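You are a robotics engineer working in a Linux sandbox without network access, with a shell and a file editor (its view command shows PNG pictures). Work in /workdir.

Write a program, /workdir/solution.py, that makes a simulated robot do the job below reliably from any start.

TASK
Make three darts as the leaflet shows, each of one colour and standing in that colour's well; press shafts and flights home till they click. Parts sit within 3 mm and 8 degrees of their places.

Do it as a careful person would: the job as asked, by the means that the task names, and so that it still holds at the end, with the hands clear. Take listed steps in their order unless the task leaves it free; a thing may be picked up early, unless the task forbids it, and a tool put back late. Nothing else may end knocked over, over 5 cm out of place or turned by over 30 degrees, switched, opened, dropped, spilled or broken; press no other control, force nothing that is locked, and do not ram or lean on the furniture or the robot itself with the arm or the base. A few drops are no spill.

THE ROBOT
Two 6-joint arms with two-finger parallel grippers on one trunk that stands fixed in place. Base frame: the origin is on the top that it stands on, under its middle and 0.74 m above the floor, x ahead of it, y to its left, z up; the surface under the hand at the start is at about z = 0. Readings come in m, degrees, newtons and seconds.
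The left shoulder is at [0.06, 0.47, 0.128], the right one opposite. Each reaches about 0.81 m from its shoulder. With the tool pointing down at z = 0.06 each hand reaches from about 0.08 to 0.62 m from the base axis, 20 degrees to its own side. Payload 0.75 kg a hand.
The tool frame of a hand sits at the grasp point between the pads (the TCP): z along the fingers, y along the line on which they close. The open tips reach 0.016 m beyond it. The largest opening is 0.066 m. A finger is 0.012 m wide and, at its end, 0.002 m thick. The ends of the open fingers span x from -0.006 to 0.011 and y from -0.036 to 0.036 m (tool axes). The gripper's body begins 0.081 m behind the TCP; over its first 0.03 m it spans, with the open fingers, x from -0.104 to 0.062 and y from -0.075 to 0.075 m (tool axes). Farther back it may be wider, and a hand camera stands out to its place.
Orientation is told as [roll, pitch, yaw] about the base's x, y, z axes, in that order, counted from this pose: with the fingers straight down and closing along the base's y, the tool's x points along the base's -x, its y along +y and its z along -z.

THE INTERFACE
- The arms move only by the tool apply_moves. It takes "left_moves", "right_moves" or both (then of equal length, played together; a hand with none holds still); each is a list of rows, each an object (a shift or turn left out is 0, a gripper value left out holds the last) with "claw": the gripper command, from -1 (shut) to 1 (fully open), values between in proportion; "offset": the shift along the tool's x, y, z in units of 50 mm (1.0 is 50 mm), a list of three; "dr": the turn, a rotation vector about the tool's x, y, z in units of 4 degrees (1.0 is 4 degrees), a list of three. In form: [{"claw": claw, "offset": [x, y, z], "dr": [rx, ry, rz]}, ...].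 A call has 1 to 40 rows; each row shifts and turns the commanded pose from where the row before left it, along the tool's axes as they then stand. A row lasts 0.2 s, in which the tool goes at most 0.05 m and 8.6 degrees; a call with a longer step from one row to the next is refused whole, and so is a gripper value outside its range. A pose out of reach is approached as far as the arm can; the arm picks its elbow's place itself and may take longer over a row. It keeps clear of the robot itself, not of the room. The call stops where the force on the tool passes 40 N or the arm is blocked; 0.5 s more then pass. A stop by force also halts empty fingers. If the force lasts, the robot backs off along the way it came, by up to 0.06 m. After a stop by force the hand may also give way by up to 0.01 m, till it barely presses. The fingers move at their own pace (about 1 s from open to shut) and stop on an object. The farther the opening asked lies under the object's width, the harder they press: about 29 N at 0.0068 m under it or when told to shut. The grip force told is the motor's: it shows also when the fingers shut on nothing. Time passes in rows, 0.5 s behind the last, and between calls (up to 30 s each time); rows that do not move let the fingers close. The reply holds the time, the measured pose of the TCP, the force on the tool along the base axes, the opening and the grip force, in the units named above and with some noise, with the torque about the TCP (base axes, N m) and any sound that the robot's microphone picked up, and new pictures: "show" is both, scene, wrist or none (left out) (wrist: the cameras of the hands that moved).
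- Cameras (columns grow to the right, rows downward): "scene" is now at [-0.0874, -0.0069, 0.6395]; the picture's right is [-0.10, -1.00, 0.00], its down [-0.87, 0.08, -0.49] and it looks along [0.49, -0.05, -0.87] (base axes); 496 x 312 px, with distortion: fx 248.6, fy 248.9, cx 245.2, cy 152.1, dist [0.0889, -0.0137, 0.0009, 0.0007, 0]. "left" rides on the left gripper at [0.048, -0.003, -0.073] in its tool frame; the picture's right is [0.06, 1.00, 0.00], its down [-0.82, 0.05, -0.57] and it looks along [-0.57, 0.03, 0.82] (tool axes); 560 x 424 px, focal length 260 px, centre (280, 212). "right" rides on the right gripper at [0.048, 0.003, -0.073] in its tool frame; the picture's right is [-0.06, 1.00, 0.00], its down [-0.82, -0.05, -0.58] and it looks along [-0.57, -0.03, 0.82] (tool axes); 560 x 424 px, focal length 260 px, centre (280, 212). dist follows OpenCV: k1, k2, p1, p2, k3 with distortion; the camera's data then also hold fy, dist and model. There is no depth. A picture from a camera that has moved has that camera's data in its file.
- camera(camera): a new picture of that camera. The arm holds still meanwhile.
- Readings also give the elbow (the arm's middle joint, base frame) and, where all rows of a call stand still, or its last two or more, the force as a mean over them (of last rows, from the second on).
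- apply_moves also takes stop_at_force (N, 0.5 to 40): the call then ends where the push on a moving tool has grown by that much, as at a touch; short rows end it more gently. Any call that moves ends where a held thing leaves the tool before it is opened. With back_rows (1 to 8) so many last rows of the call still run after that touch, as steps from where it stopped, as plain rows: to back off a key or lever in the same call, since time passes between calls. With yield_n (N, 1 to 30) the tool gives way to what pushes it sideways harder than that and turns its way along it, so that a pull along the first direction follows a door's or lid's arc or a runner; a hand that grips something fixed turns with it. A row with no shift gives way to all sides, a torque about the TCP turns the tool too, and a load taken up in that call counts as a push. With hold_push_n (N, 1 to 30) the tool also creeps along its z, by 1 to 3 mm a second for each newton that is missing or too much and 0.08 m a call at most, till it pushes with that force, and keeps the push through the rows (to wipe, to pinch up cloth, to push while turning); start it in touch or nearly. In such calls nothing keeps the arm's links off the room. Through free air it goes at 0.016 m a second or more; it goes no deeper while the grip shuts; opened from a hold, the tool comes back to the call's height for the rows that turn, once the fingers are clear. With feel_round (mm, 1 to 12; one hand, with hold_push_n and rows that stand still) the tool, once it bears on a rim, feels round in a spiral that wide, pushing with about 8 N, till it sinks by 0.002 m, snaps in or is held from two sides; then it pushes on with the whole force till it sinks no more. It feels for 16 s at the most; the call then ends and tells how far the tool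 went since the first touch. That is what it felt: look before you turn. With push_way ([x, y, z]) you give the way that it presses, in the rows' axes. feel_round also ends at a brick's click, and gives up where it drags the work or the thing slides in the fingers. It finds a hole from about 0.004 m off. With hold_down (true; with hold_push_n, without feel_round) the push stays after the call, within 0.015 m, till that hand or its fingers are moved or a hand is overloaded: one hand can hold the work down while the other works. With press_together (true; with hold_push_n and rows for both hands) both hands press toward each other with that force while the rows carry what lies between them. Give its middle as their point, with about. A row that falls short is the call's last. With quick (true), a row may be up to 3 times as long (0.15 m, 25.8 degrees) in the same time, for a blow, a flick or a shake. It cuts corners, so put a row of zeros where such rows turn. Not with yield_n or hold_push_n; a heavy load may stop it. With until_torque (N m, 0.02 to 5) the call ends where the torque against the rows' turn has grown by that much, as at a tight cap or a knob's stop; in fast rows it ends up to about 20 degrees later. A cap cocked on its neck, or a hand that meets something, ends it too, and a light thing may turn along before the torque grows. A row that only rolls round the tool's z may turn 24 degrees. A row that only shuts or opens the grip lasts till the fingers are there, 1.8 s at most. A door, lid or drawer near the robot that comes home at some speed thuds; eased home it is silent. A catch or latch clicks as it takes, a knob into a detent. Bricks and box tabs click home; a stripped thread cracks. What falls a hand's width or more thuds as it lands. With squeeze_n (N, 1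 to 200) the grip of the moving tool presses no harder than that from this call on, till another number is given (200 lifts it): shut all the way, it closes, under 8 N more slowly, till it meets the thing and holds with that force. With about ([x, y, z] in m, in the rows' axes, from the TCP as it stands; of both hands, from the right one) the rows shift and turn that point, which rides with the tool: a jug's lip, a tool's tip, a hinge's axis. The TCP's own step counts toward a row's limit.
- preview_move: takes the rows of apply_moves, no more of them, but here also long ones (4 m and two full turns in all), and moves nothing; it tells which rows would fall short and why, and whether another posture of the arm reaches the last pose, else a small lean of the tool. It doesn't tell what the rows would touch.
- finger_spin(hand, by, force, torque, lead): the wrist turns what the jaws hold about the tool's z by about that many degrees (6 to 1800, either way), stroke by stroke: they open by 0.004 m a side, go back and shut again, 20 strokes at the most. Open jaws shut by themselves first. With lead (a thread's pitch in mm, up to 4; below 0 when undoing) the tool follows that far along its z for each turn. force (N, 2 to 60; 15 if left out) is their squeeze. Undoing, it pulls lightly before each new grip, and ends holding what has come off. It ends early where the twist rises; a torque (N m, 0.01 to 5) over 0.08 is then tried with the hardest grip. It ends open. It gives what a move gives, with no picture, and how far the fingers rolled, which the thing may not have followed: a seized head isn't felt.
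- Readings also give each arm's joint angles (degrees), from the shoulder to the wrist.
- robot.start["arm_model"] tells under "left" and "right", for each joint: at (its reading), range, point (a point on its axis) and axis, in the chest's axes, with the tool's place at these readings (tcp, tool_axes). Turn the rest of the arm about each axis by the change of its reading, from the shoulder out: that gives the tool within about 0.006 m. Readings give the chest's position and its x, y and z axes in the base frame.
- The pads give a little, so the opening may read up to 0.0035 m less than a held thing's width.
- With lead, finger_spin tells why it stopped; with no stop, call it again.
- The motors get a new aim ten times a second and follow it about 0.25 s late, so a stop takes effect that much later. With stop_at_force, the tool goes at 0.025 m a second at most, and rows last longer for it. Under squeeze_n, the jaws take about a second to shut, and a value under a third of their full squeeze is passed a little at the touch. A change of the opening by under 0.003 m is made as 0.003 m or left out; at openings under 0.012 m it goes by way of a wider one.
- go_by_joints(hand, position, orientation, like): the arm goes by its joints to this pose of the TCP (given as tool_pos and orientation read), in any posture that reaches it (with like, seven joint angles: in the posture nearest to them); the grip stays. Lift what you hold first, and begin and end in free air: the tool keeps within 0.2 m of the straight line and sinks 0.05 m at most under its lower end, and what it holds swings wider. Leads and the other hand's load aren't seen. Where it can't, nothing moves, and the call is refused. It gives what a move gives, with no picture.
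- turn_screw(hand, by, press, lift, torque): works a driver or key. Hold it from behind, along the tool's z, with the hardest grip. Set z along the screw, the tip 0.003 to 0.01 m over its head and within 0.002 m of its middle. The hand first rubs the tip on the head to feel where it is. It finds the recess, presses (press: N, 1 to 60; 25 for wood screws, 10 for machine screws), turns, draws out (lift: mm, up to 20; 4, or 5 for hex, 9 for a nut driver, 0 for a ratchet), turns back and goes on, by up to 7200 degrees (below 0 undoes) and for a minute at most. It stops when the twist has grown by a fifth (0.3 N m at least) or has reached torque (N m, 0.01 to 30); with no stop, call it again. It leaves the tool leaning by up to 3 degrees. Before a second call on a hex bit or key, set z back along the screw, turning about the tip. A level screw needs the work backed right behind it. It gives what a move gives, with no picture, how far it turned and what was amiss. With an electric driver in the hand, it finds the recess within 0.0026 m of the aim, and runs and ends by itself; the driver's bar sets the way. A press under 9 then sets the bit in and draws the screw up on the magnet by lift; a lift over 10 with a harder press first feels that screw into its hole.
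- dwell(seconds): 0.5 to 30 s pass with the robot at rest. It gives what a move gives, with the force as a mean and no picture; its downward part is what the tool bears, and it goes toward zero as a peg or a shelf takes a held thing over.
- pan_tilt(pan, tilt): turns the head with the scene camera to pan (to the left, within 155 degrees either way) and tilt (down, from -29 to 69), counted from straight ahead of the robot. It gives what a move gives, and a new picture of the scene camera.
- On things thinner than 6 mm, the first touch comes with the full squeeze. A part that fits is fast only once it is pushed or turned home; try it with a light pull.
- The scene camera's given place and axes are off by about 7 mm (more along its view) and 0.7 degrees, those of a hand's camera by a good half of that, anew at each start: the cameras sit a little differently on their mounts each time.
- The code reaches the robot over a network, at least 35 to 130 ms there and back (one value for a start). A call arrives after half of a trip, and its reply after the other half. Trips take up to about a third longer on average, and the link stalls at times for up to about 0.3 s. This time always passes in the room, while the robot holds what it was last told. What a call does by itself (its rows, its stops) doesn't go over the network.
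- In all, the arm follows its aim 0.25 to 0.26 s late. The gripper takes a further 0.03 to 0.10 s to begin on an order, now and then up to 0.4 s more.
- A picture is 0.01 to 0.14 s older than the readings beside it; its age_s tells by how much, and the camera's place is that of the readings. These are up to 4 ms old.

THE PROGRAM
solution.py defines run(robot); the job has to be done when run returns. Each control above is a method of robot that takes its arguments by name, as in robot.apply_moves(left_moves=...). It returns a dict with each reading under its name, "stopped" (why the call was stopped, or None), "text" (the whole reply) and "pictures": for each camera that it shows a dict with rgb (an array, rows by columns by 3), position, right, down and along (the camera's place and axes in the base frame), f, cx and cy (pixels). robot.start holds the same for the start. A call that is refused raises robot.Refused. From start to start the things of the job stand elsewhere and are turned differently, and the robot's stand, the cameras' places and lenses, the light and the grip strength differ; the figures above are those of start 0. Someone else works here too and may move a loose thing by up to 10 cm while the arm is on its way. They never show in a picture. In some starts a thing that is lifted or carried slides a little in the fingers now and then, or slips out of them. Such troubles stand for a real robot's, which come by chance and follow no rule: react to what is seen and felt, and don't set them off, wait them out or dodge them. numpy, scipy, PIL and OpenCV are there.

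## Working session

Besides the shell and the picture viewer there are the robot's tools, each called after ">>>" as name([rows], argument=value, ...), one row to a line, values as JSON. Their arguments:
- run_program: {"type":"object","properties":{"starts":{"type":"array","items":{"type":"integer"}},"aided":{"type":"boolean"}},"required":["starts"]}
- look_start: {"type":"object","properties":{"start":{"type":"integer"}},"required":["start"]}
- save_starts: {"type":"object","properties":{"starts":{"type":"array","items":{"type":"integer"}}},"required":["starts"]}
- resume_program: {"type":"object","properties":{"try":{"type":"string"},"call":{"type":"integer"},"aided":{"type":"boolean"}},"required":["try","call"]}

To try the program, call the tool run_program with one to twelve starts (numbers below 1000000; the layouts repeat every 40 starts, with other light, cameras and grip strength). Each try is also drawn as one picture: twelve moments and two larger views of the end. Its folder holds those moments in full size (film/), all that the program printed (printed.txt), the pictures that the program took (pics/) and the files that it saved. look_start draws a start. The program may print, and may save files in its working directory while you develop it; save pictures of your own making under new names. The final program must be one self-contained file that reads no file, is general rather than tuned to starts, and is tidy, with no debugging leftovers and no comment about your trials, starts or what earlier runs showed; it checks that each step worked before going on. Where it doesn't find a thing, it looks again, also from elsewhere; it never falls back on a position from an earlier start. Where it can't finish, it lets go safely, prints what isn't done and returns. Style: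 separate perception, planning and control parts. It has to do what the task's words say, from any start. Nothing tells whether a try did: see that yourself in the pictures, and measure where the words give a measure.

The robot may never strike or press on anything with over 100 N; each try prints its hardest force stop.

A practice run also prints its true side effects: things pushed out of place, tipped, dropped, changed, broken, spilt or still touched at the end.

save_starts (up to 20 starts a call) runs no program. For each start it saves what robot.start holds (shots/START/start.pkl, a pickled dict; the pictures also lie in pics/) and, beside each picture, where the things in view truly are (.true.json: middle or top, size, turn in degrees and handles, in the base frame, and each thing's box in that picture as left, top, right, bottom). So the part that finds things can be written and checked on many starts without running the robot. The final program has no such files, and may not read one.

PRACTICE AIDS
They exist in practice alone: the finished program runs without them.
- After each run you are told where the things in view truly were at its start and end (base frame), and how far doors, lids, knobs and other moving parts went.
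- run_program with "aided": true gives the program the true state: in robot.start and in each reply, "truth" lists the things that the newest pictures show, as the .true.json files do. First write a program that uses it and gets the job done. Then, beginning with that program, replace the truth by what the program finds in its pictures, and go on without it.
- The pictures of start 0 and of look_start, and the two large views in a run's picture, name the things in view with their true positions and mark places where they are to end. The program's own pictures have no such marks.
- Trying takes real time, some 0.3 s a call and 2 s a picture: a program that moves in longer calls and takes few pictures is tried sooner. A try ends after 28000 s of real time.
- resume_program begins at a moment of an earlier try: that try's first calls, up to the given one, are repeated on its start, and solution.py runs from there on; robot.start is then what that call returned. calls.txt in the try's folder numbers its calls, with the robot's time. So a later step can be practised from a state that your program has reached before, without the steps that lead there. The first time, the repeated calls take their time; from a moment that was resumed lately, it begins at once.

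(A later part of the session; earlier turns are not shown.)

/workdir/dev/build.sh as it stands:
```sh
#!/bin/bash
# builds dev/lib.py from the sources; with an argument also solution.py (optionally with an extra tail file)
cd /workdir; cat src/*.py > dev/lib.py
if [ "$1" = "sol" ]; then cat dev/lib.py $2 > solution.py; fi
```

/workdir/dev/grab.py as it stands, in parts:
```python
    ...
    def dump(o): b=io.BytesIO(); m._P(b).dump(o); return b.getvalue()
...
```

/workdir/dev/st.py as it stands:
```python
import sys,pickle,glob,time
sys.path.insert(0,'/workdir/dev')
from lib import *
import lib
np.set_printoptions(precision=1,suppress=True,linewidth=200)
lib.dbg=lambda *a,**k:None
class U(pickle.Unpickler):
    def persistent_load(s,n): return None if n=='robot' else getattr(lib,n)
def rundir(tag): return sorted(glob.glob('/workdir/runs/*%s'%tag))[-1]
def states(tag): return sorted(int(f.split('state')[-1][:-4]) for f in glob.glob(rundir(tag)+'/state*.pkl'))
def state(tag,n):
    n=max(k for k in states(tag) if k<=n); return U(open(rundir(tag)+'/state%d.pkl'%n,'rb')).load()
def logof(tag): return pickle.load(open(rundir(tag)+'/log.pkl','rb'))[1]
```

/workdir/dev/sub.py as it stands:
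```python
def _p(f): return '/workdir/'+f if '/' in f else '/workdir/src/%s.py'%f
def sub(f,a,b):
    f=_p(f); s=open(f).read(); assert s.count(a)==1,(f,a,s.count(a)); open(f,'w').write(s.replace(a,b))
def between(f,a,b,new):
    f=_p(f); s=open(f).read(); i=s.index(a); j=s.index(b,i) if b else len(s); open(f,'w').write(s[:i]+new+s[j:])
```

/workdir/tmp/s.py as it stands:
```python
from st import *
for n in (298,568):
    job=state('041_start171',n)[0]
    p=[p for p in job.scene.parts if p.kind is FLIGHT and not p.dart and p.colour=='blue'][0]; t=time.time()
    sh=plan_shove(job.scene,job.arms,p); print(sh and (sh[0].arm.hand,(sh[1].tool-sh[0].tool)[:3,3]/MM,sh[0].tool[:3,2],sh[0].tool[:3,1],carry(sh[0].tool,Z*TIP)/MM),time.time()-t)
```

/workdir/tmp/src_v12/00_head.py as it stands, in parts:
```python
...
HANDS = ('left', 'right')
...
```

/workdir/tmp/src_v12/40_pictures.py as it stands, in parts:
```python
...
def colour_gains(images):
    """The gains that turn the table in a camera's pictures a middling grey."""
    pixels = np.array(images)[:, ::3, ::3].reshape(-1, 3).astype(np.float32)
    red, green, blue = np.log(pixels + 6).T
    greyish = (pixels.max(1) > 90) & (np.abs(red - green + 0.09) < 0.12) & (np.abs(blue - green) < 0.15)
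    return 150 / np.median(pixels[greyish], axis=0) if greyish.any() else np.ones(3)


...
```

>>> save_starts(starts=[2020,2021,2022,2023,2024,2025,2026,2027,2028,2029,2030,2031,2032,2033,2034,2035,2036,2037,2038,2039])

```text
shots/2020: start.pkl, pics/000_scene.true.json, pics/000_right.true.json, pics/000_left.true.json
shots/2021: start.pkl, pics/000_scene.true.json, pics/000_right.true.json, pics/000_left.true.json
shots/2022: start.pkl, pics/000_scene.true.json, pics/000_right.true.json, pics/000_left.true.json
shots/2023: start.pkl, pics/000_scene.true.json, pics/000_right.true.json, pics/000_left.true.json
shots/2024: start.pkl, pics/000_scene.true.json, pics/000_right.true.json, pics/000_left.true.json
shots/2025: start.pkl, pics/000_scene.true.json, pics/000_right.true.json, pics/000_left.true.json
shots/2026: start.pkl, pics/000_scene.true.json, pics/000_right.true.json, pics/000_left.true.json
shots/2027: start.pkl, pics/000_scene.true.json, pics/000_right.true.json, pics/000_left.true.json
shots/2028: start.pkl, pics/000_scene.true.json, pics/000_right.true.json, pics/000_left.true.json
shots/2029: start.pkl, pics/000_scene.true.json, pics/000_right.true.json, pics/000_left.true.json
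shots/2030: start.pkl, pics/000_scene.true.json, pics/000_right.true.json, pics/000_left.true.json
shots/2031: start.pkl, pics/000_scene.true.json, pics/000_right.true.json, pics/000_left.true.json
shots/2032: start.pkl, pics/000_scene.true.json, pics/000_right.true.json, pics/000_left.true.json
shots/2033: start.pkl, pics/000_scene.true.json, pics/000_right.true.json, pics/000_left.true.json
shots/2034: start.pkl, pics/000_scene.true.json, pics/000_right.true.json, pics/000_left.true.json
shots/2035: start.pkl, pics/000_scene.true.json, pics/000_right.true.json, pics/000_left.true.json
shots/2036: start.pkl, pics/000_scene.true.json, pics/000_right.true.json, pics/000_left.true.json
shots/2037: start.pkl, pics/000_scene.true.json, pics/000_right.true.json, pics/000_left.true.json
shots/2038: start.pkl, pics/000_scene.true.json, pics/000_right.true.json, pics/000_left.true.json
shots/2039: start.pkl, pics/000_scene.true.json, pics/000_right.true.json, pics/000_left.true.json
```

>>> save_starts(starts=[2040,2041,2042,2043,2044,2045,2046,2047,2048,2049,2050,2051,2052,2053,2054,2055,2056,2057,2058,2059])

```text
shots/2040: start.pkl, pics/000_scene.true.json, pics/000_right.true.json, pics/000_left.true.json
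shots/2041: start.pkl, pics/000_scene.true.json, pics/000_right.true.json, pics/000_left.true.json
shots/2042: start.pkl, pics/000_scene.true.json, pics/000_right.true.json, pics/000_left.true.json
shots/2043: start.pkl, pics/000_scene.true.json, pics/000_right.true.json, pics/000_left.true.json
shots/2044: start.pkl, pics/000_scene.true.json, pics/000_right.true.json, pics/000_left.true.json
shots/2045: start.pkl, pics/000_scene.true.json, pics/000_right.true.json, pics/000_left.true.json
shots/2046: start.pkl, pics/000_scene.true.json, pics/000_right.true.json, pics/000_left.true.json
shots/2047: start.pkl, pics/000_scene.true.json, pics/000_right.true.json, pics/000_left.true.json
shots/2048: start.pkl, pics/000_scene.true.json, pics/000_right.true.json, pics/000_left.true.json
shots/2049: start.pkl, pics/000_scene.true.json, pics/000_right.true.json, pics/000_left.true.json
shots/2050: start.pkl, pics/000_scene.true.json, pics/000_right.true.json, pics/000_left.true.json
shots/2051: start.pkl, pics/000_scene.true.json, pics/000_right.true.json, pics/000_left.true.json
shots/2052: start.pkl, pics/000_scene.true.json, pics/000_right.true.json, pics/000_left.true.json
shots/2053: start.pkl, pics/000_scene.true.json, pics/000_right.true.json, pics/000_left.true.json
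shots/2054: start.pkl, pics/000_scene.true.json, pics/000_right.true.json, pics/000_left.true.json
shots/2055: start.pkl, pics/000_scene.true.json, pics/000_right.true.json, pics/000_left.true.json
shots/2056: start.pkl, pics/000_scene.true.json, pics/000_right.true.json, pics/000_left.true.json
shots/2057: start.pkl, pics/000_scene.true.json, pics/000_right.true.json, pics/000_left.true.json
shots/2058: start.pkl, pics/000_scene.true.json, pics/000_right.true.json, pics/000_left.true.json
shots/2059: start.pkl, pics/000_scene.true.json, pics/000_right.true.json, pics/000_left.true.json
```

>>> save_starts(starts=[2060,2061,2062,2063,2064,2065,2066,2067,2068,2069,2070,2071,2072,2073,2074,2075,2076,2077,2078,2079])

```text
shots/2060: start.pkl, pics/000_scene.true.json, pics/000_right.true.json, pics/000_left.true.json
shots/2061: start.pkl, pics/000_scene.true.json, pics/000_right.true.json, pics/000_left.true.json
shots/2062: start.pkl, pics/000_scene.true.json, pics/000_right.true.json, pics/000_left.true.json
shots/2063: start.pkl, pics/000_scene.true.json, pics/000_right.true.json, pics/000_left.true.json
shots/2064: start.pkl, pics/000_scene.true.json, pics/000_right.true.json, pics/000_left.true.json
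shots/2065: start.pkl, pics/000_scene.true.json, pics/000_right.true.json, pics/000_left.true.json
shots/2066: start.pkl, pics/000_scene.true.json, pics/000_right.true.json, pics/000_left.true.json
shots/2067: start.pkl, pics/000_scene.true.json, pics/000_right.true.json, pics/000_left.true.json
shots/2068: start.pkl, pics/000_scene.true.json, pics/000_right.true.json, pics/000_left.true.json
shots/2069: start.pkl, pics/000_scene.true.json, pics/000_right.true.json, pics/000_left.true.json
shots/2070: start.pkl, pics/000_scene.true.json, pics/000_right.true.json, pics/000_left.true.json
shots/2071: start.pkl, pics/000_scene.true.json, pics/000_right.true.json, pics/000_left.true.json
shots/2072: start.pkl, pics/000_scene.true.json, pics/000_right.true.json, pics/000_left.true.json
shots/2073: start.pkl, pics/000_scene.true.json, pics/000_right.true.json, pics/000_left.true.json
shots/2074: start.pkl, pics/000_scene.true.json, pics/000_right.true.json, pics/000_left.true.json
shots/2075: start.pkl, pics/000_scene.true.json, pics/000_right.true.json, pics/000_left.true.json
shots/2076: start.pkl, pics/000_scene.true.json, pics/000_right.true.json, pics/000_left.true.json
shots/2077: start.pkl, pics/000_scene.true.json, pics/000_right.true.json, pics/000_left.true.json
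shots/2078: start.pkl, pics/000_scene.true.json, pics/000_right.true.json, pics/000_left.true.json
shots/2079: start.pkl, pics/000_scene.true.json, pics/000_right.true.json, pics/000_left.true.json
```

>>> save_starts(starts=[2080,2081,2082,2083,2084,2085,2086,2087,2088,2089,2090,2091,2092,2093,2094,2095,2096,2097,2098,2099])

```text
shots/2080: start.pkl, pics/000_scene.true.json, pics/000_right.true.json, pics/000_left.true.json
shots/2081: start.pkl, pics/000_scene.true.json, pics/000_right.true.json, pics/000_left.true.json
shots/2082: start.pkl, pics/000_scene.true.json, pics/000_right.true.json, pics/000_left.true.json
shots/2083: start.pkl, pics/000_scene.true.json, pics/000_right.true.json, pics/000_left.true.json
shots/2084: start.pkl, pics/000_scene.true.json, pics/000_right.true.json, pics/000_left.true.json
shots/2085: start.pkl, pics/000_scene.true.json, pics/000_right.true.json, pics/000_left.true.json
shots/2086: start.pkl, pics/000_scene.true.json, pics/000_right.true.json, pics/000_left.true.json
shots/2087: start.pkl, pics/000_scene.true.json, pics/000_right.true.json, pics/000_left.true.json
shots/2088: start.pkl, pics/000_scene.true.json, pics/000_right.true.json, pics/000_left.true.json
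shots/2089: start.pkl, pics/000_scene.true.json, pics/000_right.true.json, pics/000_left.true.json
shots/2090: start.pkl, pics/000_scene.true.json, pics/000_right.true.json, pics/000_left.true.json
shots/2091: start.pkl, pics/000_scene.true.json, pics/000_right.true.json, pics/000_left.true.json
shots/2092: start.pkl, pics/000_scene.true.json, pics/000_right.true.json, pics/000_left.true.json
shots/2093: start.pkl, pics/000_scene.true.json, pics/000_right.true.json, pics/000_left.true.json
shots/2094: start.pkl, pics/000_scene.true.json, pics/000_right.true.json, pics/000_left.true.json
shots/2095: start.pkl, pics/000_scene.true.json, pics/000_right.true.json, pics/000_left.true.json
shots/2096: start.pkl, pics/000_scene.true.json, pics/000_right.true.json, pics/000_left.true.json
shots/2097: start.pkl, pics/000_scene.true.json, pics/000_right.true.json, pics/000_left.true.json
shots/2098: start.pkl, pics/000_scene.true.json, pics/000_right.true.json, pics/000_left.true.json
shots/2099: start.pkl, pics/000_scene.true.json, pics/000_right.true.json, pics/000_left.true.json
```

>>> save_starts(starts=[2100,2101,2102,2103,2104,2105,2106,2107,2108,2109,2110,2111,2112,2113,2114,2115,2116,2117,2118,2119])

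```text
shots/2100: start.pkl, pics/000_scene.true.json, pics/000_right.true.json, pics/000_left.true.json
shots/2101: start.pkl, pics/000_scene.true.json, pics/000_right.true.json, pics/000_left.true.json
shots/2102: start.pkl, pics/000_scene.true.json, pics/000_right.true.json, pics/000_left.true.json
shots/2103: start.pkl, pics/000_scene.true.json, pics/000_right.true.json, pics/000_left.true.json
shots/2104: start.pkl, pics/000_scene.true.json, pics/000_right.true.json, pics/000_left.true.json
shots/2105: start.pkl, pics/000_scene.true.json, pics/000_right.true.json, pics/000_left.true.json
shots/2106: start.pkl, pics/000_scene.true.json, pics/000_right.true.json, pics/000_left.true.json
shots/2107: start.pkl, pics/000_scene.true.json, pics/000_right.true.json, pics/000_left.true.json
shots/2108: start.pkl, pics/000_scene.true.json, pics/000_right.true.json, pics/000_left.true.json
shots/2109: start.pkl, pics/000_scene.true.json, pics/000_right.true.json, pics/000_left.true.json
shots/2110: start.pkl, pics/000_scene.true.json, pics/000_right.true.json, pics/000_left.true.json
shots/2111: start.pkl, pics/000_scene.true.json, pics/000_right.true.json, pics/000_left.true.json
shots/2112: start.pkl, pics/000_scene.true.json, pics/000_right.true.json, pics/000_left.true.json
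shots/2113: start.pkl, pics/000_scene.true.json, pics/000_right.true.json, pics/000_left.true.json
shots/2114: start.pkl, pics/000_scene.true.json, pics/000_right.true.json, pics/000_left.true.json
shots/2115: start.pkl, pics/000_scene.true.json, pics/000_right.true.json, pics/000_left.true.json
shots/2116: start.pkl, pics/000_scene.true.json, pics/000_right.true.json, pics/000_left.true.json
shots/2117: start.pkl, pics/000_scene.true.json, pics/000_right.true.json, pics/000_left.true.json
shots/2118: start.pkl, pics/000_scene.true.json, pics/000_right.true.json, pics/000_left.true.json
shots/2119: start.pkl, pics/000_scene.true.json, pics/000_right.true.json, pics/000_left.true.json
```

>>> save_starts(starts=[2120,2121,2122,2123,2124,2125,2126,2127,2128,2129,2130,2131,2132,2133,2134,2135,2136,2137,2138,2139])

```text
shots/2120: start.pkl, pics/000_scene.true.json, pics/000_right.true.json, pics/000_left.true.json
shots/2121: start.pkl, pics/000_scene.true.json, pics/000_right.true.json, pics/000_left.true.json
shots/2122: start.pkl, pics/000_scene.true.json, pics/000_right.true.json, pics/000_left.true.json
shots/2123: start.pkl, pics/000_scene.true.json, pics/000_right.true.json, pics/000_left.true.json
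shots/2124: start.pkl, pics/000_scene.true.json, pics/000_right.true.json, pics/000_left.true.json
shots/2125: start.pkl, pics/000_scene.true.json, pics/000_right.true.json, pics/000_left.true.json
shots/2126: start.pkl, pics/000_scene.true.json, pics/000_right.true.json, pics/000_left.true.json
shots/2127: start.pkl, pics/000_scene.true.json, pics/000_right.true.json, pics/000_left.true.json
shots/2128: start.pkl, pics/000_scene.true.json, pics/000_right.true.json, pics/000_left.true.json
shots/2129: start.pkl, pics/000_scene.true.json, pics/000_right.true.json, pics/000_left.true.json
shots/2130: start.pkl, pics/000_scene.true.json, pics/000_right.true.json, pics/000_left.true.json
shots/2131: start.pkl, pics/000_scene.true.json, pics/000_right.true.json, pics/000_left.true.json
shots/2132: start.pkl, pics/000_scene.true.json, pics/000_right.true.json, pics/000_left.true.json
shots/2133: start.pkl, pics/000_scene.true.json, pics/000_right.true.json, pics/000_left.true.json
shots/2134: start.pkl, pics/000_scene.true.json, pics/000_right.true.json, pics/000_left.true.json
shots/2135: start.pkl, pics/000_scene.true.json, pics/000_right.true.json, pics/000_left.true.json
shots/2136: start.pkl, pics/000_scene.true.json, pics/000_right.true.json, pics/000_left.true.json
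shots/2137: start.pkl, pics/000_scene.true.json, pics/000_right.true.json, pics/000_left.true.json
shots/2138: start.pkl, pics/000_scene.true.json, pics/000_right.true.json, pics/000_left.true.json
shots/2139: start.pkl, pics/000_scene.true.json, pics/000_right.true.json, pics/000_left.true.json
```

>>> save_starts(starts=[2140,2141,2142,2143,2144,2145,2146,2147,2148,2149,2150,2151,2152,2153,2154,2155,2156,2157,2158,2159])

```text
shots/2140: start.pkl, pics/000_scene.true.json, pics/000_right.true.json, pics/000_left.true.json
shots/2141: start.pkl, pics/000_scene.true.json, pics/000_right.true.json, pics/000_left.true.json
shots/2142: start.pkl, pics/000_scene.true.json, pics/000_right.true.json, pics/000_left.true.json
shots/2143: start.pkl, pics/000_scene.true.json, pics/000_right.true.json, pics/000_left.true.json
shots/2144: start.pkl, pics/000_scene.true.json, pics/000_right.true.json, pics/000_left.true.json
shots/2145: start.pkl, pics/000_scene.true.json, pics/000_right.true.json, pics/000_left.true.json
shots/2146: start.pkl, pics/000_scene.true.json, pics/000_right.true.json, pics/000_left.true.json
shots/2147: start.pkl, pics/000_scene.true.json, pics/000_right.true.json, pics/000_left.true.json
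shots/2148: start.pkl, pics/000_scene.true.json, pics/000_right.true.json, pics/000_left.true.json
shots/2149: start.pkl, pics/000_scene.true.json, pics/000_right.true.json, pics/000_left.true.json
shots/2150: start.pkl, pics/000_scene.true.json, pics/000_right.true.json, pics/000_left.true.json
shots/2151: start.pkl, pics/000_scene.true.json, pics/000_right.true.json, pics/000_left.true.json
shots/2152: start.pkl, pics/000_scene.true.json, pics/000_right.true.json, pics/000_left.true.json
shots/2153: start.pkl, pics/000_scene.true.json, pics/000_right.true.json, pics/000_left.true.json
shots/2154: start.pkl, pics/000_scene.true.json, pics/000_right.true.json, pics/000_left.true.json
shots/2155: start.pkl, pics/000_scene.true.json, pics/000_right.true.json, pics/000_left.true.json
shots/2156: start.pkl, pics/000_scene.true.json, pics/000_right.true.json, pics/000_left.true.json
shots/2157: start.pkl, pics/000_scene.true.json, pics/000_right.true.json, pics/000_left.true.json
shots/2158: start.pkl, pics/000_scene.true.json, pics/000_right.true.json, pics/000_left.true.json
shots/2159: start.pkl, pics/000_scene.true.json, pics/000_right.true.json, pics/000_left.true.json
```

```bash
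cd /workdir; cat > tmp/e.py <<'E'
from sub import *
between('40_pictures','def colour_gains','def likeness','''def colour_gains(images):
    """The gains that turn the table in a camera's pictures a middling grey.

    Whatever the camera's cast, the table has the commonest tint among the bluer pixels: the rest is mostly wood.
    """
    pixels = np.array(images)[:, ::3, ::3].reshape(-1, 3).astype(np.float32)
    brightest = pixels.max(1)
    pixels = pixels[(brightest > 0.6 * np.quantile(brightest, 0.7)) & (brightest < 250)]
    logs = np.log(pixels + 6)
    tints, blueness = logs[:, ::2] - logs[:, 1:2], logs[:, 2] - logs[:, 0]
    greyish = blueness > np.quantile(blueness, 0.7)
    for _ in range(3):
        greyish = (np.abs(tints - np.median(tints[greyish], axis=0)) < 0.1).all(1)
    return 150 / np.median(pixels[greyish], axis=0)


''')
E
PYTHONPATH=dev dev/py tmp/e.py; dev/build.sh; cat > dev/wb2.py <<'E'
from st import *
np.set_printoptions(precision=2)
def old(images):
    pixels = np.array(images)[:, ::3, ::3].reshape(-1, 3).astype(np.float32)
    red, green, blue = np.log(pixels + 6).T
    greyish = (pixels.max(1) > 90) & (np.abs(red - green + 0.09) < 0.12) & (np.abs(blue - green) < 0.15)
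    return 150 / np.median(pixels[greyish], axis=0), greyish.mean()
R=[]
for d in sorted(glob.glob('/workdir/runs/0[34]*')):
    if '044_' in d: continue
    for h in HANDS:
        fs=sorted(glob.glob(d+'/pics/*_%s.png'%h),key=lambda f:int(f.split('/')[-1].split('_')[0])); fs=[f for f in fs if 0<int(f.split('/')[-1].split('_')[0])<68][:10]
        if len(fs)<8: continue
        ims=[cv2.GaussianBlur(cv2.imread(f)[...,::-1].copy(),(0,0),.7) for f in fs]
        g0,s=old(ims); g1=colour_gains(ims); dev=0
        for c in ((1.2,1,.8),(.8,1,1.2),(.85,1.15,.85),(1.15,.87,1.15),(.6,.6,.6)):
            g2=colour_gains([np.clip(im*np.array(c),0,255).astype(np.uint8) for im in ims])*c; dev=max(dev,np.abs(np.log(g2/g1)-np.log(g2/g1).mean()).max())
        R.append((np.abs(np.log(g1/g0)).max(),dev,d.split('/')[-1],h,g0,g1,round(float(s),2)))
print(len(R),'diff pct',np.percentile([r[0] for r in R],[50,90,99]),'synthetic pct',np.percentile([r[1] for r in R],[50,90,100]))
for r in sorted(R,key=lambda r:-r[0])[:8]: print('%.2f %.2f'%r[:2],*r[2:])
G=np.log(np.array([r[5] for r in R])); print('level',np.exp(np.percentile(G[:,1],[0,5,50,95,100])),'r-g',np.percentile(G[:,1]-G[:,0],[0,5,50,95,100]),'b-g',np.percentile(G[:,1]-G[:,2],[0,5,50,95,100]))
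E
cd dev; time ./py wb2.py
```

```text
224 diff pct [0.01 0.03 0.06] synthetic pct [0.01 0.01 0.01]
0.16 0.01 049_start1037 right [0.94 0.93 0.86] [0.84 0.91 1.01] 0.0
0.07 0.01 037_start34 left [1.63 1.46 1.5 ] [1.74 1.55 1.6 ] 0.34
0.06 0.00 049_start1034 left [1.15 1.   0.97] [1.22 1.04 0.98] 0.63
0.06 0.00 046_start1025 right [1.01 0.89 0.91] [1.06 0.93 0.91] 0.56
0.05 0.01 041_start212 right [1.01 0.89 0.89] [1.06 0.92 0.9 ] 0.58
0.05 0.01 041_start171 left [1.15 0.95 0.95] [1.2  0.99 0.97] 0.52
0.05 0.00 040_start132 left [1.12 0.99 0.99] [1.17 1.02 1.  ] 0.58
0.04 0.00 041_start160 right [1.09 0.96 0.96] [1.15 0.99 0.98] 0.52
level [0.84 0.88 1.01 1.17 1.55] r-g [-0.2  -0.15 -0.11 -0.07  0.08] b-g [-0.1  -0.05 -0.01  0.02  0.06]
real	1m31.439s
user	1m26.453s
sys	0m2.605s
```

```bash
cd /workdir; cat > dev/cams.py <<'E'
# the spread of the hand cameras over the saved starts
from st import *
np.set_printoptions(precision=2)
R=[]
for d in sorted(glob.glob('/workdir/shots/*')):
    for h in HANDS:
        raw=cv2.imread(d+'/pics/000_%s.png'%h)[...,::-1].copy(); im=cv2.GaussianBlur(raw,(0,0),.7)
        g=np.log(150/colour_gains([im])); y=raw.mean(2).astype(np.float32)
        hp=y-cv2.GaussianBlur(y,(0,0),1.5); grad=cv2.magnitude(*np.gradient(cv2.GaussianBlur(y,(0,0),2.5))); flat=(grad<.6)&(y>70)&(y<240)
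        grain=np.std(hp[flat])/np.exp(g[1])*150
        g1=cv2.magnitude(*np.gradient(cv2.GaussianBlur(y,(0,0),.5))); strong=grad>np.quantile(grad,.98)
        sharp=np.median((cv2.dilate(g1,np.ones((5,5)))/cv2.dilate(grad,np.ones((5,5))).clip(1e-3))[strong])
        R.append((int(d.split('/')[-1]),h[0],np.exp(g[1]),g[0]-g[1],g[2]-g[1],grain,sharp,(raw.max(2)>252).mean()))
A=np.array([r[2:] for r in R])
for j,n in enumerate(('level','r-g','b-g','grain','sharp','clipped')):
    o=np.argsort(A[:,j]); print(n,np.percentile(A[:,j],[0,1,5,50,95,99,100]),'low',*['%d%s'%R[i][:2] for i in o[:4]],'high',*['%d%s'%R[i][:2] for i in o[::-1][:4]])
print([r for r in R if r[0]==1037])
pickle.dump(R,open('/workdir/tmp/cams.pkl','wb'))
E
sleep 5; cd dev; ./py cams.py
```

```text
level [ 90.   116.95 130.   156.   182.   191.06 218.  ] low 34l 2009l 2085l 2158l high 2080r 2045l 11l 2012r
r-g [-0.19 -0.17 -0.14 -0.09 -0.03 -0.01  0.08] low 2013l 11r 2115r 2132r high 1037r 2090l 2043l 2028l
b-g [-0.12 -0.09 -0.07 -0.02  0.02  0.04  0.06] low 2028l 1037r 2140r 2101r high 2061r 39l 11r 2020l
grain [0.96 1.2  1.32 2.06 2.91 3.11 3.36] low 2010r 2082l 2068l 2080r high 2062l 2125r 2116l 2118r
sharp [2.28 2.35 2.45 3.4  4.43 4.54 4.66] low 28l 2082r 2054r 2068l high 2036r 2081l 2063l 2059r
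clipped [0.   0.   0.   0.   0.01 0.1  0.4 ] low 2096r 2093r 2093l 2092r high 2080r 2045l 1037r 2123r
[(1037, 'l', np.float32(157.99998), np.float32(-0.085861206), np.float32(-0.012738705), np.float32(1.8790363), np.float32(3.5265703), np.float64(0.0)), (1037, 'r', np.float32(162.99997), np.float32(0.076734066), np.float32(-0.10331726), np.float32(1.9929487), np.float32(3.4830527), np.float64(0.12972119272237198))]
```

```bash
cd /workdir; dev/build.sh sol dev/tail.py; rm -rf runs/037_start{31,32,33,35,36,37,38,39}; df -h /workdir | tail -1
```

```text
/dev/vda        252G   54G   28G  67% /
```

>>> run_program(starts=[1037,2080,2045,2123,2009,2028,2013,2062,2082], aided=true)

```text
start 1037: the program ran to its end; ended at 716 s after 493 calls; force stops 0; side effects: none; picture: runs/058_start1037/film.png
truly, at the start (base frame, m): dart stand middle [0.276, -0.025, 0.016], turned -86.0 degrees; red dart nose middle [0.19, -0.127, 0.014], turned 160.0 degrees; brass collar middle [0.401, -0.369, 0.015], turned -174.0 degrees; blue dart nose middle [0.407, 0.345, 0.023], turned 115.0 degrees; green dart nose middle [0.174, 0.184, 0.023], turned -90.0 degrees; brass collar middle [0.181, -0.351, 0.015], turned 80.0 degrees; red dart shaft middle [0.376, 0.182, 0.071], turned -91.0 degrees; red dart flight middle [0.458, -0.28, 0.023], turned 80.0 degrees; blue dart shaft middle [0.377, 0.312, 0.071], turned -91.0 degrees; blue dart flight middle [0.383, -0.124, 0.014], turned 65.0 degrees; green dart shaft middle [0.376, 0.247, 0.071], turned -91.0 degrees; green dart flight middle [0.43, -0.223, 0.023], turned -56.0 degrees; shaft board middle [0.316, 0.248, 0.017], turned -91.0 degrees; flight board middle [0.311, -0.283, 0.011], turned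 -90.0 degrees; dart leaflet middle [0.56, -0.02, 0.133], turned -90.0 degrees
truly, at the end (base frame, m): dart stand middle [0.276, -0.025, 0.016], turned -86.0 degrees; red dart nose middle [0.271, 0.05, 0.036], turned -110.0 degrees; brass collar middle [0.276, -0.025, 0.056], turned 18.0 degrees; blue dart nose middle [0.276, -0.025, 0.036], turned 162.0 degrees; brass collar middle [0.282, -0.1, 0.056], turned 72.0 degrees; green dart nose middle [0.282, -0.1, 0.036], turned 150.0 degrees; red dart shaft middle [0.271, 0.05, 0.096], turned -106.0 degrees; red dart flight middle [0.275, 0.049, 0.166], turned 73.0 degrees; blue dart shaft middle [0.276, -0.025, 0.096], turned -104.0 degrees; blue dart flight middle [0.278, -0.021, 0.166], turned 161.0 degrees; green dart shaft middle [0.282, -0.1, 0.096], turned -166.0 degrees; green dart flight middle [0.286, -0.098, 0.166], turned 123.0 degrees; flight board middle [0.311, -0.283, 0.011], turned -90.0 degrees; shaft board middle [0.316, 0.248, 0.017], turned -90.0 degrees; dart leaflet middle [0.56, -0.02, 0.133], turned -90.0 degrees
All three darts are made.

start 2080: the program ran to its end; ended at 809 s after 556 calls; force stops 0; side effects: none; picture: runs/058_start2080/film.png
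truly, at the start (base frame, m): dart stand middle [0.261, -0.023, 0.016], turned -106.0 degrees; red dart nose middle [0.374, 0.088, 0.014], turned -58.0 degrees; brass collar middle [0.368, -0.278, 0.015], turned -52.0 degrees; blue dart nose middle [0.422, 0.338, 0.023], turned -147.0 degrees; brass collar middle [0.471, -0.266, 0.007], turned 90.0 degrees; green dart nose middle [0.326, 0.34, 0.023], turned 80.0 degrees; brass collar middle [0.283, -0.386, 0.015], turned -54.0 degrees; red dart shaft middle [0.358, 0.17, 0.071], turned -88.0 degrees; red dart flight middle [0.212, -0.213, 0.023], turned -39.0 degrees; blue dart shaft middle [0.354, 0.3, 0.071], turned -88.0 degrees; blue dart flight middle [0.405, -0.164, 0.014], turned -176.0 degrees; green dart shaft middle [0.356, 0.235, 0.071], turned -88.0 degrees; green dart flight middle [0.402, -0.45, 0.014], turned 93.0 degrees; shaft board middle [0.296, 0.233, 0.017], turned -88.0 degrees; dart leaflet middle [0.55, -0.026, 0.133], turned -88.0 degrees; flight board middle [0.311, -0.298, 0.011], turned -88.0 degrees
truly, at the end (base frame, m): dart stand middle [0.261, -0.023, 0.016], turned -106.0 degrees; red dart nose middle [0.282, 0.049, 0.036], turned -57.0 degrees; brass collar middle [0.261, -0.024, 0.056], turned 44.0 degrees; blue dart nose middle [0.261, -0.024, 0.036], turned -116.0 degrees; brass collar middle [0.282, 0.049, 0.056], turned -82.0 degrees; green dart nose middle [0.24, -0.096, 0.036], turned 51.0 degrees; brass collar middle [0.24, -0.096, 0.056], turned 6.0 degrees; red dart shaft middle [0.282, 0.049, 0.096], turned 1.0 degrees; red dart flight middle [0.281, 0.054, 0.166], turned -163.0 degrees; blue dart shaft middle [0.261, -0.024, 0.096], turned -29.0 degrees;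 blue dart flight middle [0.264, -0.027, 0.166], turned 52.0 degrees; green dart shaft middle [0.24, -0.096, 0.096], turned -149.0 degrees; green dart flight middle [0.24, -0.091, 0.166], turned 179.0 degrees; flight board middle [0.312, -0.298, 0.011], turned -88.0 degrees; shaft board middle [0.296, 0.234, 0.017], turned -88.0 degrees; dart leaflet middle [0.55, -0.026, 0.133], turned -88.0 degrees
Setback with the red dart: the brass collar is not where it was.
Setback with the red dart: the brass collar calls for another grip.
All three darts are made.

start 2045: the program ran to its end; ended at 797 s after 539 calls; force stops 0; side effects: none; picture: runs/058_start2045/film.png
truly, at the start (base frame, m): dart stand middle [0.259, -0.019, 0.016], turned -88.0 degrees; red dart nose middle [0.174, -0.065, 0.014], turned 16.0 degrees; brass collar middle [0.419, -0.123, 0.006], turned 111.0 degrees; blue dart nose middle [0.425, 0.373, 0.014], turned 82.0 degrees; brass collar middle [0.362, -0.041, 0.006], turned 112.0 degrees; green dart nose middle [0.332, 0.185, 0.023], turned -70.0 degrees; brass collar middle [0.314, -0.495, 0.006], turned 81.0 degrees; red dart shaft middle [0.38, 0.173, 0.071], turned -90.0 degrees; red dart flight middle [0.336, -0.121, 0.014], turned 80.0 degrees; blue dart shaft middle [0.38, 0.303, 0.071], turned -90.0 degrees; blue dart flight middle [0.422, -0.233, 0.023], turned 96.0 degrees; green dart shaft middle [0.38, 0.238, 0.071], turned -90.0 degrees; green dart flight middle [0.183, -0.372, 0.023], turned -102.0 degrees; shaft board middle [0.32, 0.238, 0.017], turned -90.0 degrees; dart leaflet middle [0.566, -0.028, 0.133], turned -90.0 degrees; flight board middle [0.32, -0.293, 0.011], turned -90.0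 degrees
truly, at the end (base frame, m): dart stand middle [0.259, -0.019, 0.016], turned -88.0 degrees; red dart nose middle [0.257, 0.056, 0.036], turned -149.0 degrees; brass collar middle [0.257, 0.056, 0.056], turned 17.0 degrees; blue dart nose middle [0.259, -0.019, 0.036], turned 172.0 degrees; brass collar middle [0.262, -0.094, 0.056], turned 125.0 degrees; green dart nose middle [0.261, -0.094, 0.036], turned 126.0 degrees; brass collar middle [0.259, -0.019, 0.056], turned -152.0 degrees; red dart shaft middle [0.257, 0.056, 0.096], turned -74.0 degrees; red dart flight middle [0.259, 0.06, 0.166], turned 150.0 degrees; blue dart shaft middle [0.259, -0.019, 0.096], turned -136.0 degrees; blue dart flight middle [0.255, -0.017, 0.166], turned -119.0 degrees; green dart shaft middle [0.261, -0.094, 0.096], turned -149.0 degrees; green dart flight middle [0.266, -0.093, 0.166], turned 105.0 degrees; flight board middle [0.32, -0.293, 0.011], turned -90.0 degrees; shaft board middle [0.319, 0.239, 0.017], turned -90.0 degrees; dart leaflet middle [0.566, -0.028, 0.133], turned -90.0 degrees
All three darts are made.

start 2123: the program ran to its end; ended at 839 s after 557 calls; force stops 0; side effects: none; picture: runs/058_start2123/film.png
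truly, at the start (base frame, m): dart stand middle [0.289, -0.007, 0.016], turned -96.0 degrees; red dart nose middle [0.177, 0.062, 0.014], turned -142.0 degrees; brass collar middle [0.168, -0.198, 0.007], turned 87.0 degrees; blue dart nose middle [0.207, 0.328, 0.023], turned 43.0 degrees; brass collar middle [0.2, -0.004, 0.006], turned -104.0 degrees; green dart nose middle [0.169, 0.249, 0.009], turned 81.0 degrees; brass collar middle [0.226, -0.309, 0.015], turned 120.0 degrees; red dart shaft middle [0.396, 0.187, 0.071], turned -90.0 degrees; red dart flight middle [0.183, -0.34, 0.012], turned 35.0 degrees; blue dart shaft middle [0.397, 0.317, 0.071], turned -90.0 degrees; blue dart flight middle [0.346, -0.24, 0.023], turned 47.0 degrees; green dart shaft middle [0.397, 0.252, 0.071], turned -90.0 degrees; green dart flight middle [0.412, 0.029, 0.014], turned -71.0 degrees; dart leaflet middle [0.582, -0.014, 0.133], turned -90.0 degrees; shaft board middle [0.336, 0.253, 0.017], turned -90.0 degrees; flight board middle [0.335, -0.279, 0.011], turned -90.0 degrees
truly, at the end (base frame, m): dart stand middle [0.289, -0.007, 0.016], turned -96.0 degrees; red dart nose middle [0.297, 0.067, 0.036], turned -143.0 degrees; brass collar middle [0.281, -0.082, 0.056], turned -118.0 degrees; blue dart nose middle [0.289, -0.007, 0.036], turned 178.0 degrees; brass collar middle [0.298, 0.067, 0.056], turned -42.0 degrees; green dart nose middle [0.281, -0.082, 0.036], turned -163.0 degrees; brass collar middle [0.289, -0.007, 0.056], turned 120.0 degrees; red dart shaft middle [0.297, 0.067, 0.096], turned 136.0 degrees; red dart flight middle [0.302, 0.067, 0.166], turned 92.0 degrees; blue dart shaft middle [0.289, -0.007, 0.096], turned -74.0 degrees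; blue dart flight middle [0.292, -0.004, 0.166], turned 134.0 degrees; green dart shaft middle [0.281, -0.082, 0.096], turned 109.0 degrees; green dart flight middle [0.283, -0.078, 0.166], turned 153.0 degrees; shaft board middle [0.335, 0.253, 0.017], turned -90.0 degrees; flight board middle [0.335, -0.279, 0.011], turned -90.0 degrees; dart leaflet middle [0.582, -0.014, 0.133], turned -90.0 degrees
All three darts are made.

start 2009: the program ran to its end; ended at 725 s after 503 calls; force stops 0; side effects: none; picture: runs/058_start2009/film.png
truly, at the start (base frame, m): dart stand middle [0.275, -0.041, 0.016], turned -89.0 degrees; red dart nose middle [0.386, -0.017, 0.014], turned -137.0 degrees; brass collar middle [0.347, -0.482, 0.006], turned 123.0 degrees; blue dart nose middle [0.257, 0.382, 0.014], turned 119.0 degrees; brass collar middle [0.487, -0.271, 0.007], turned 100.0 degrees; green dart nose middle [0.164, -0.025, 0.014], turned 80.0 degrees; brass collar middle [0.341, -0.217, 0.015], turned 101.0 degrees; red dart shaft middle [0.38, 0.173, 0.071], turned -90.0 degrees; red dart flight middle [0.312, -0.26, 0.023], turned -104.0 degrees; blue dart shaft middle [0.38, 0.303, 0.071], turned -90.0 degrees; blue dart flight middle [0.395, -0.076, 0.014], turned 119.0 degrees; green dart shaft middle [0.38, 0.238, 0.071], turned -90.0 degrees; green dart flight middle [0.284, -0.426, 0.007], turned -56.0 degrees; shaft board middle [0.32, 0.238, 0.017], turned -90.0 degrees; dart leaflet middle [0.566, -0.028, 0.133], turned -90.0 degrees; flight board middle [0.32, -0.293, 0.011], turned -90.0 degrees
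truly, at the end (base frame, m): dart stand middle [0.275, -0.041, 0.016], turned -89.0 degrees; brass collar middle [0.275, -0.041, 0.056], turned -151.0 degrees; blue dart nose middle [0.275, -0.041, 0.036], turned -106.0 degrees; green dart nose middle [0.275, -0.115, 0.036], turned 79.0 degrees; brass collar middle [0.276, -0.116, 0.056], turned 116.0 degrees; red dart shaft middle [0.274, 0.034, 0.096], turned -151.0 degrees; red dart flight middle [0.276, 0.038, 0.166], turned 149.0 degrees; blue dart shaft middle [0.275, -0.041, 0.096], turned -154.0 degrees; blue dart flight middle [0.272, -0.037, 0.166], turned -149.0 degrees; green dart shaft middle [0.275, -0.115, 0.096], turned 119.0 degrees; green dart flight middle [0.279, -0.113, 0.166], turned 119.0 degrees; flight board middle [0.32, -0.293, 0.011], turned -90.0 degrees; shaft board middle [0.319, 0.239, 0.017], turned -90.0 degrees; dart leaflet middle [0.566, -0.028, 0.133], turned -90.0 degrees
All three darts are made.

start 2028: the program ran to its end; ended at 795 s after 547 calls; force stops 0; side effects: none; picture: runs/058_start2028/film.png
truly, at the start (base frame, m): dart stand middle [0.276, -0.019, 0.016], turned -92.0 degrees; red dart nose middle [0.419, 0.436, 0.014], turned 22.0 degrees; blue dart nose middle [0.22, 0.325, 0.023], turned 38.0 degrees; brass collar middle [0.328, -0.444, 0.006], turned -57.0 degrees; green dart nose middle [0.437, 0.098, 0.014], turned 97.0 degrees; red dart shaft middle [0.38, 0.173, 0.071], turned -90.0 degrees; red dart flight middle [0.292, -0.163, 0.007], turned -120.0 degrees; blue dart shaft middle [0.38, 0.303, 0.071], turned -90.0 degrees; blue dart flight middle [0.426, -0.155, 0.007], turned -112.0 degrees; green dart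 shaft middle [0.38, 0.238, 0.071], turned -90.0 degrees; green dart flight middle [0.382, -0.05, 0.014], turned -149.0 degrees; shaft board middle [0.32, 0.238, 0.017], turned -90.0 degrees; dart leaflet middle [0.566, -0.028, 0.133], turned -90.0 degrees; flight board middle [0.32, -0.293, 0.011], turned -90.0 degrees
truly, at the end (base frame, m): dart stand middle [0.276, -0.019, 0.016], turned -92.0 degrees; red dart nose middle [0.279, 0.056, 0.036], turned 172.0 degrees; brass collar middle [0.279, 0.056, 0.056], turned -59.0 degrees; blue dart nose middle [0.275, -0.019, 0.036], turned 158.0 degrees; brass collar middle [0.273, -0.094, 0.056], turned 19.0 degrees; green dart nose middle [0.272, -0.094, 0.036], turned -54.0 degrees; brass collar middle [0.275, -0.019, 0.056], turned -21.0 degrees; red dart shaft middle [0.279, 0.056, 0.096], turned 0.0 degrees; red dart flight middle [0.276, 0.06, 0.166], turned -148.0 degrees; blue dart shaft middle [0.275, -0.019, 0.096], turned 165.0 degrees; blue dart flight middle [0.28, -0.019, 0.166], turned 92.0 degrees; green dart shaft middle [0.272, -0.094, 0.096], turned -30.0 degrees; green dart flight middle [0.273, -0.09, 0.166], turned 167.0 degrees; flight board middle [0.32, -0.293, 0.011], turned -90.0 degrees; shaft board middle [0.319, 0.238, 0.017], turned -90.0 degrees; dart leaflet middle [0.566, -0.028, 0.133], turned -90.0 degrees
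Setback with the red dart: the brass collar is not where it was.
All three darts are made.

start 2013: the program ran to its end; ended at 774 s after 519 calls; force stops 0; side effects: none; picture: runs/058_start2013/film.png
truly, at the start (base frame, m): dart stand middle [0.273, -0.019, 0.016], turned -88.0 degrees; red dart nose middle [0.4, 0.134, 0.023], turned 15.0 degrees; brass collar middle [0.365, -0.507, 0.006], turned -14.0 degrees; blue dart nose middle [0.366, 0.338, 0.023], turned -161.0 degrees; brass collar middle [0.201, -0.251, 0.015], turned -142.0 degrees; green dart nose middle [0.384, 0.017, 0.014], turned 139.0 degrees; brass collar middle [0.193, -0.308, 0.015], turned -152.0 degrees; red dart shaft middle [0.392, 0.169, 0.071], turned -91.0 degrees; red dart flight middle [0.413, -0.118, 0.014], turned 35.0 degrees; blue dart shaft middle [0.394, 0.299, 0.071], turned -91.0 degrees; blue dart flight middle [0.421, -0.197, 0.023], turned 65.0 degrees; green dart shaft middle [0.393, 0.234, 0.071], turned -91.0 degrees; green dart flight middle [0.383, -0.4, 0.023], turned 133.0 degrees; shaft board middle [0.333, 0.235, 0.017], turned -91.0 degrees; flight board middle [0.325, -0.296, 0.011], turned -91.0 degrees; dart leaflet middle [0.575, -0.035, 0.133], turned -91.0 degrees
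truly, at the end (base frame, m): dart stand middle [0.273, -0.019, 0.016], turned -88.0 degrees; red dart nose middle [0.271, 0.057, 0.036], turned 89.0 degrees; brass collar middle [0.277, -0.093, 0.056], turned 91.0 degrees; blue dart nose middle [0.274, -0.019, 0.036], turned -158.0 degrees; brass collar middle [0.274, -0.019, 0.056], turned 122.0 degrees; green dart nose middle [0.277, -0.094, 0.036], turned 141.0 degrees; brass collar middle [0.271, 0.057, 0.056], turned 17.0 degrees; red dart shaft middle [0.271, 0.057, 0.096], turned -16.0 degrees; red dart flight middle [0.274, 0.06, 0.166], turned 135.0 degrees; blue dart shaft middle [0.274, -0.019, 0.096], turned -90.0 degrees; blue dart flight middle [0.278, -0.016, 0.166], turned 121.0 degrees; green dart shaft middle [0.277, -0.094, 0.096], turned -14.0 degrees; green dart flight middle [0.279, -0.09, 0.166], turned 146.0 degrees; flight board middle [0.325, -0.296, 0.011], turned -91.0 degrees; shaft board middle [0.331, 0.236, 0.017], turned -91.0 degrees; dart leaflet middle [0.575, -0.035, 0.133], turned -91.0 degrees
All three darts are made.

start 2062: the program ran to its end; ended at 881 s after 550 calls; force stops 0; side effects: none; picture: runs/058_start2062/film.png
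truly, at the start (base frame, m): dart stand middle [0.277, -0.024, 0.016], turned -89.0 degrees; red dart nose middle [0.416, 0.164, 0.023], turned -1.0 degrees; brass collar middle [0.403, -0.256, 0.015], turned -67.0 degrees; blue dart nose middle [0.55, 0.397, 0.014], turned -108.0 degrees; brass collar middle [0.181, 0.049, 0.006], turned -30.0 degrees; green dart nose middle [0.36, 0.07, 0.014], turned 33.0 degrees; brass collar middle [0.232, -0.204, 0.015], turned 119.0 degrees; red dart shaft middle [0.387, 0.155, 0.071], turned -91.0 degrees; red dart flight middle [0.394, -0.062, 0.014], turned -73.0 degrees; blue dart shaft middle [0.39, 0.285, 0.071], turned -91.0 degrees; blue dart flight middle [0.411, 0.025, 0.014], turned 129.0 degrees; green dart shaft middle [0.388, 0.22, 0.071], turned -91.0 degrees; green dart flight middle [0.264, -0.448, 0.007], turned 37.0 degrees; shaft board middle [0.328, 0.221, 0.017], turned -91.0 degrees; flight board middle [0.315, -0.31, 0.011], turned -91.0 degrees; dart leaflet middle [0.568, -0.051, 0.133], turned -91.0 degrees
truly, at the end (base frame, m): dart stand middle [0.277, -0.024, 0.016], turned -89.0 degrees; red dart nose middle [0.276, 0.051, 0.036], turned -2.0 degrees; brass collar middle [0.279, -0.099, 0.056], turned -35.0 degrees; blue dart nose middle [0.277, -0.024, 0.036], turned 43.0 degrees; green dart nose middle [0.279, -0.099, 0.036], turned 153.0 degrees; brass collar middle [0.277, -0.024, 0.056], turned -13.0 degrees; red dart shaft middle [0.276, 0.051, 0.096], turned -16.0 degrees; red dart flight middle [0.274, 0.055, 0.166], turned -150.0 degrees; blue dart shaft middle [0.277, -0.024, 0.096], turned -59.0 degrees; blue dart flight middle [0.279, -0.028, 0.166], turned 18.0 degrees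; green dart shaft middle [0.279, -0.099, 0.096], turned -15.0 degrees; green dart flight middle [0.276, -0.096, 0.166], turned -131.0 degrees; flight board middle [0.315, -0.31, 0.011], turned -91.0 degrees; shaft board middle [0.328, 0.221, 0.017], turned -91.0 degrees; dart leaflet middle [0.568, -0.051, 0.133], turned -91.0 degrees
Setback with the green dart: the brass collar is not where it was.
All three darts are made.

start 2082: the program ran to its end; ended at 800 s after 520 calls; force stops 0; side effects: none; picture: runs/058_start2082/film.png
truly, at the start (base frame, m): dart stand middle [0.248, -0.023, 0.016], turned -83.0 degrees; red dart nose middle [0.38, 0.018, 0.014], turned -21.0 degrees; brass collar middle [0.397, -0.256, 0.015], turned 167.0 degrees; blue dart nose middle [0.489, 0.276, 0.009], turned 98.0 degrees; brass collar middle [0.372, -0.084, 0.006], turned -27.0 degrees; green dart nose middle [0.402, 0.065, 0.014], turned -74.0 degrees; brass collar middle [0.191, -0.311, 0.015], turned 138.0 degrees; red dart shaft middle [0.377, 0.181, 0.071], turned -92.0 degrees; red dart flight middle [0.244, -0.289, 0.023], turned -51.0 degrees; blue dart shaft middle [0.381, 0.311, 0.071], turned -92.0 degrees; blue dart flight middle [0.425, -0.338, 0.023], turned -17.0 degrees; green dart shaft middle [0.379, 0.246, 0.071], turned -92.0 degrees; green dart flight middle [0.251, -0.437, 0.014], turned 26.0 degrees; flight board middle [0.303, -0.283, 0.011], turned -92.0 degrees; shaft board middle [0.319, 0.248, 0.017], turned -92.0 degrees; dart leaflet middle [0.557, -0.025, 0.133], turned -92.0 degrees
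truly, at the end (base frame, m): dart stand middle [0.248, -0.023, 0.016], turned -83.0 degrees; red dart nose middle [0.24, 0.052, 0.036], turned -23.0 degrees; brass collar middle [0.258, -0.097, 0.056], turned 49.0 degrees; blue dart nose middle [0.248, -0.023, 0.036], turned -27.0 degrees; brass collar middle [0.248, -0.023, 0.056], turned -30.0 degrees; green dart nose middle [0.258, -0.097, 0.036], turned 178.0 degrees; brass collar middle [0.24, 0.052, 0.056], turned 22.0 degrees; red dart shaft middle [0.24, 0.052, 0.096], turned -75.0 degrees; red dart flight middle [0.241, 0.056, 0.166], turned 160.0 degrees; blue dart shaft middle [0.248, -0.023, 0.096], turned -73.0 degrees; blue dart flight middle [0.25, -0.019, 0.166], turned 150.0 degrees; green dart shaft middle [0.258, -0.097, 0.096], turned -150.0 degrees; green dart flight middle [0.26, -0.093, 0.166], turned 153.0 degrees; flight board middle [0.303, -0.283, 0.011], turned -92.0 degrees; shaft board middle [0.318, 0.249, 0.017], turned -92.0 degrees; dart leaflet middle [0.557, -0.025, 0.133], turned -92.0 degrees
All three darts are made.
```

```bash
cd /workdir/dev; ./py audit.py $(ls ../runs | grep ^058); grep -h "borne out" ../runs/058_*/trace.txt | tr -s ' ' | tr '\n' ';'; echo; grep -H "SETBACK" -B1 -A3 ../runs/058_*/trace.txt | grep -v travel | sed 's/.*runs.058_start//;s/.trace.txt//' | cut -c1-140
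```

```text
art1037 OK F18 DET1 EAS3 | |
art2009 OK F18 DET1 EAS3 | |
art2013 OK F17 DET1 EAS1 | |
art2028 OK F15 DET2 JAM1 EAS3 | |  350 506.6 SETBACK red collar the brass collar is not where it was 
art2045 OK F16 DET2 JAM1 EAS3 | |
art2062 OK F20 DET1 | |  277 429.8 SETBACK green collar the brass collar is not where it was 
art2080 OK F19 DET4 EAS2 TOU2 | |  332 482.4 SETBACK red collar the brass collar is not where it was   344 499.2 SETBACK red collar the brass collar calls for another grip 
art2082 OK F18 DET2 EAS1 | |
art2123 OK F21 DET2 EAS4 | |
 56 60.2 borne out [0.7, 0.91, 0.88]; 56 61.0 borne out [0.7, 0.96, 0.96]; 56 61.0 borne out [0.68, 0.95, 0.92]; 56 61.4 borne out [0.66, 0.94, 0.92]; 56 61.1 borne out [0.65, 0.96, 0.93]; 56 65.5 borne out [0.7, 0.96, 0.97]; 56 61.9 borne out [0.64, 0.92, 0.56]; 56 64.9 borne out [0.57, 0.92, 0.89]; 56 61.3 borne out [0.71, 0.93, 0.94];
2028- 350 506.6   reach False moved 1.9 turned 0.0 [-2.5  3.4 47.7]
2028: 350 506.6 SETBACK red collar the brass collar is not where it was 
2028- 355 511.8   search brass collar [168.4  -7.6  25. ] 1 [187.  -80.1   5.2] None
2028- 355 511.8 saved 355
--
2062- 277 429.8   reach False moved 0.2 turned 0.0 [-1.5  6.8 46.5]
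2062: 277 429.8 SETBACK green collar the brass collar is not where it was 
2062- 282 434.3   search brass collar [ 401.2 -254.2   33.5] 1 [ 392.4 -319.8   13.7] None
2062- 282 434.3 saved 282
--
2080- 332 482.4   reach False moved 0.2 turned 0.0 [-5.   0.2 49.5]
2080: 332 482.4 SETBACK red collar the brass collar is not where it was 
2080- 337 487.3   search brass collar [ 468.4 -271.1   25. ] 1 [ 465.7 -271.4    7.3] None
2080- 337 487.3 saved 337
--
2080- 344 499.2   reach True moved 0.8 turned 10.7 [ 1.2  1.3 47.6]
2080: 344 499.2 SETBACK red collar the brass collar calls for another grip 
2080- 346 500.8 saved 346
2080- 346 500.8 brass collar DETOUR 8.44 3.90 False
```

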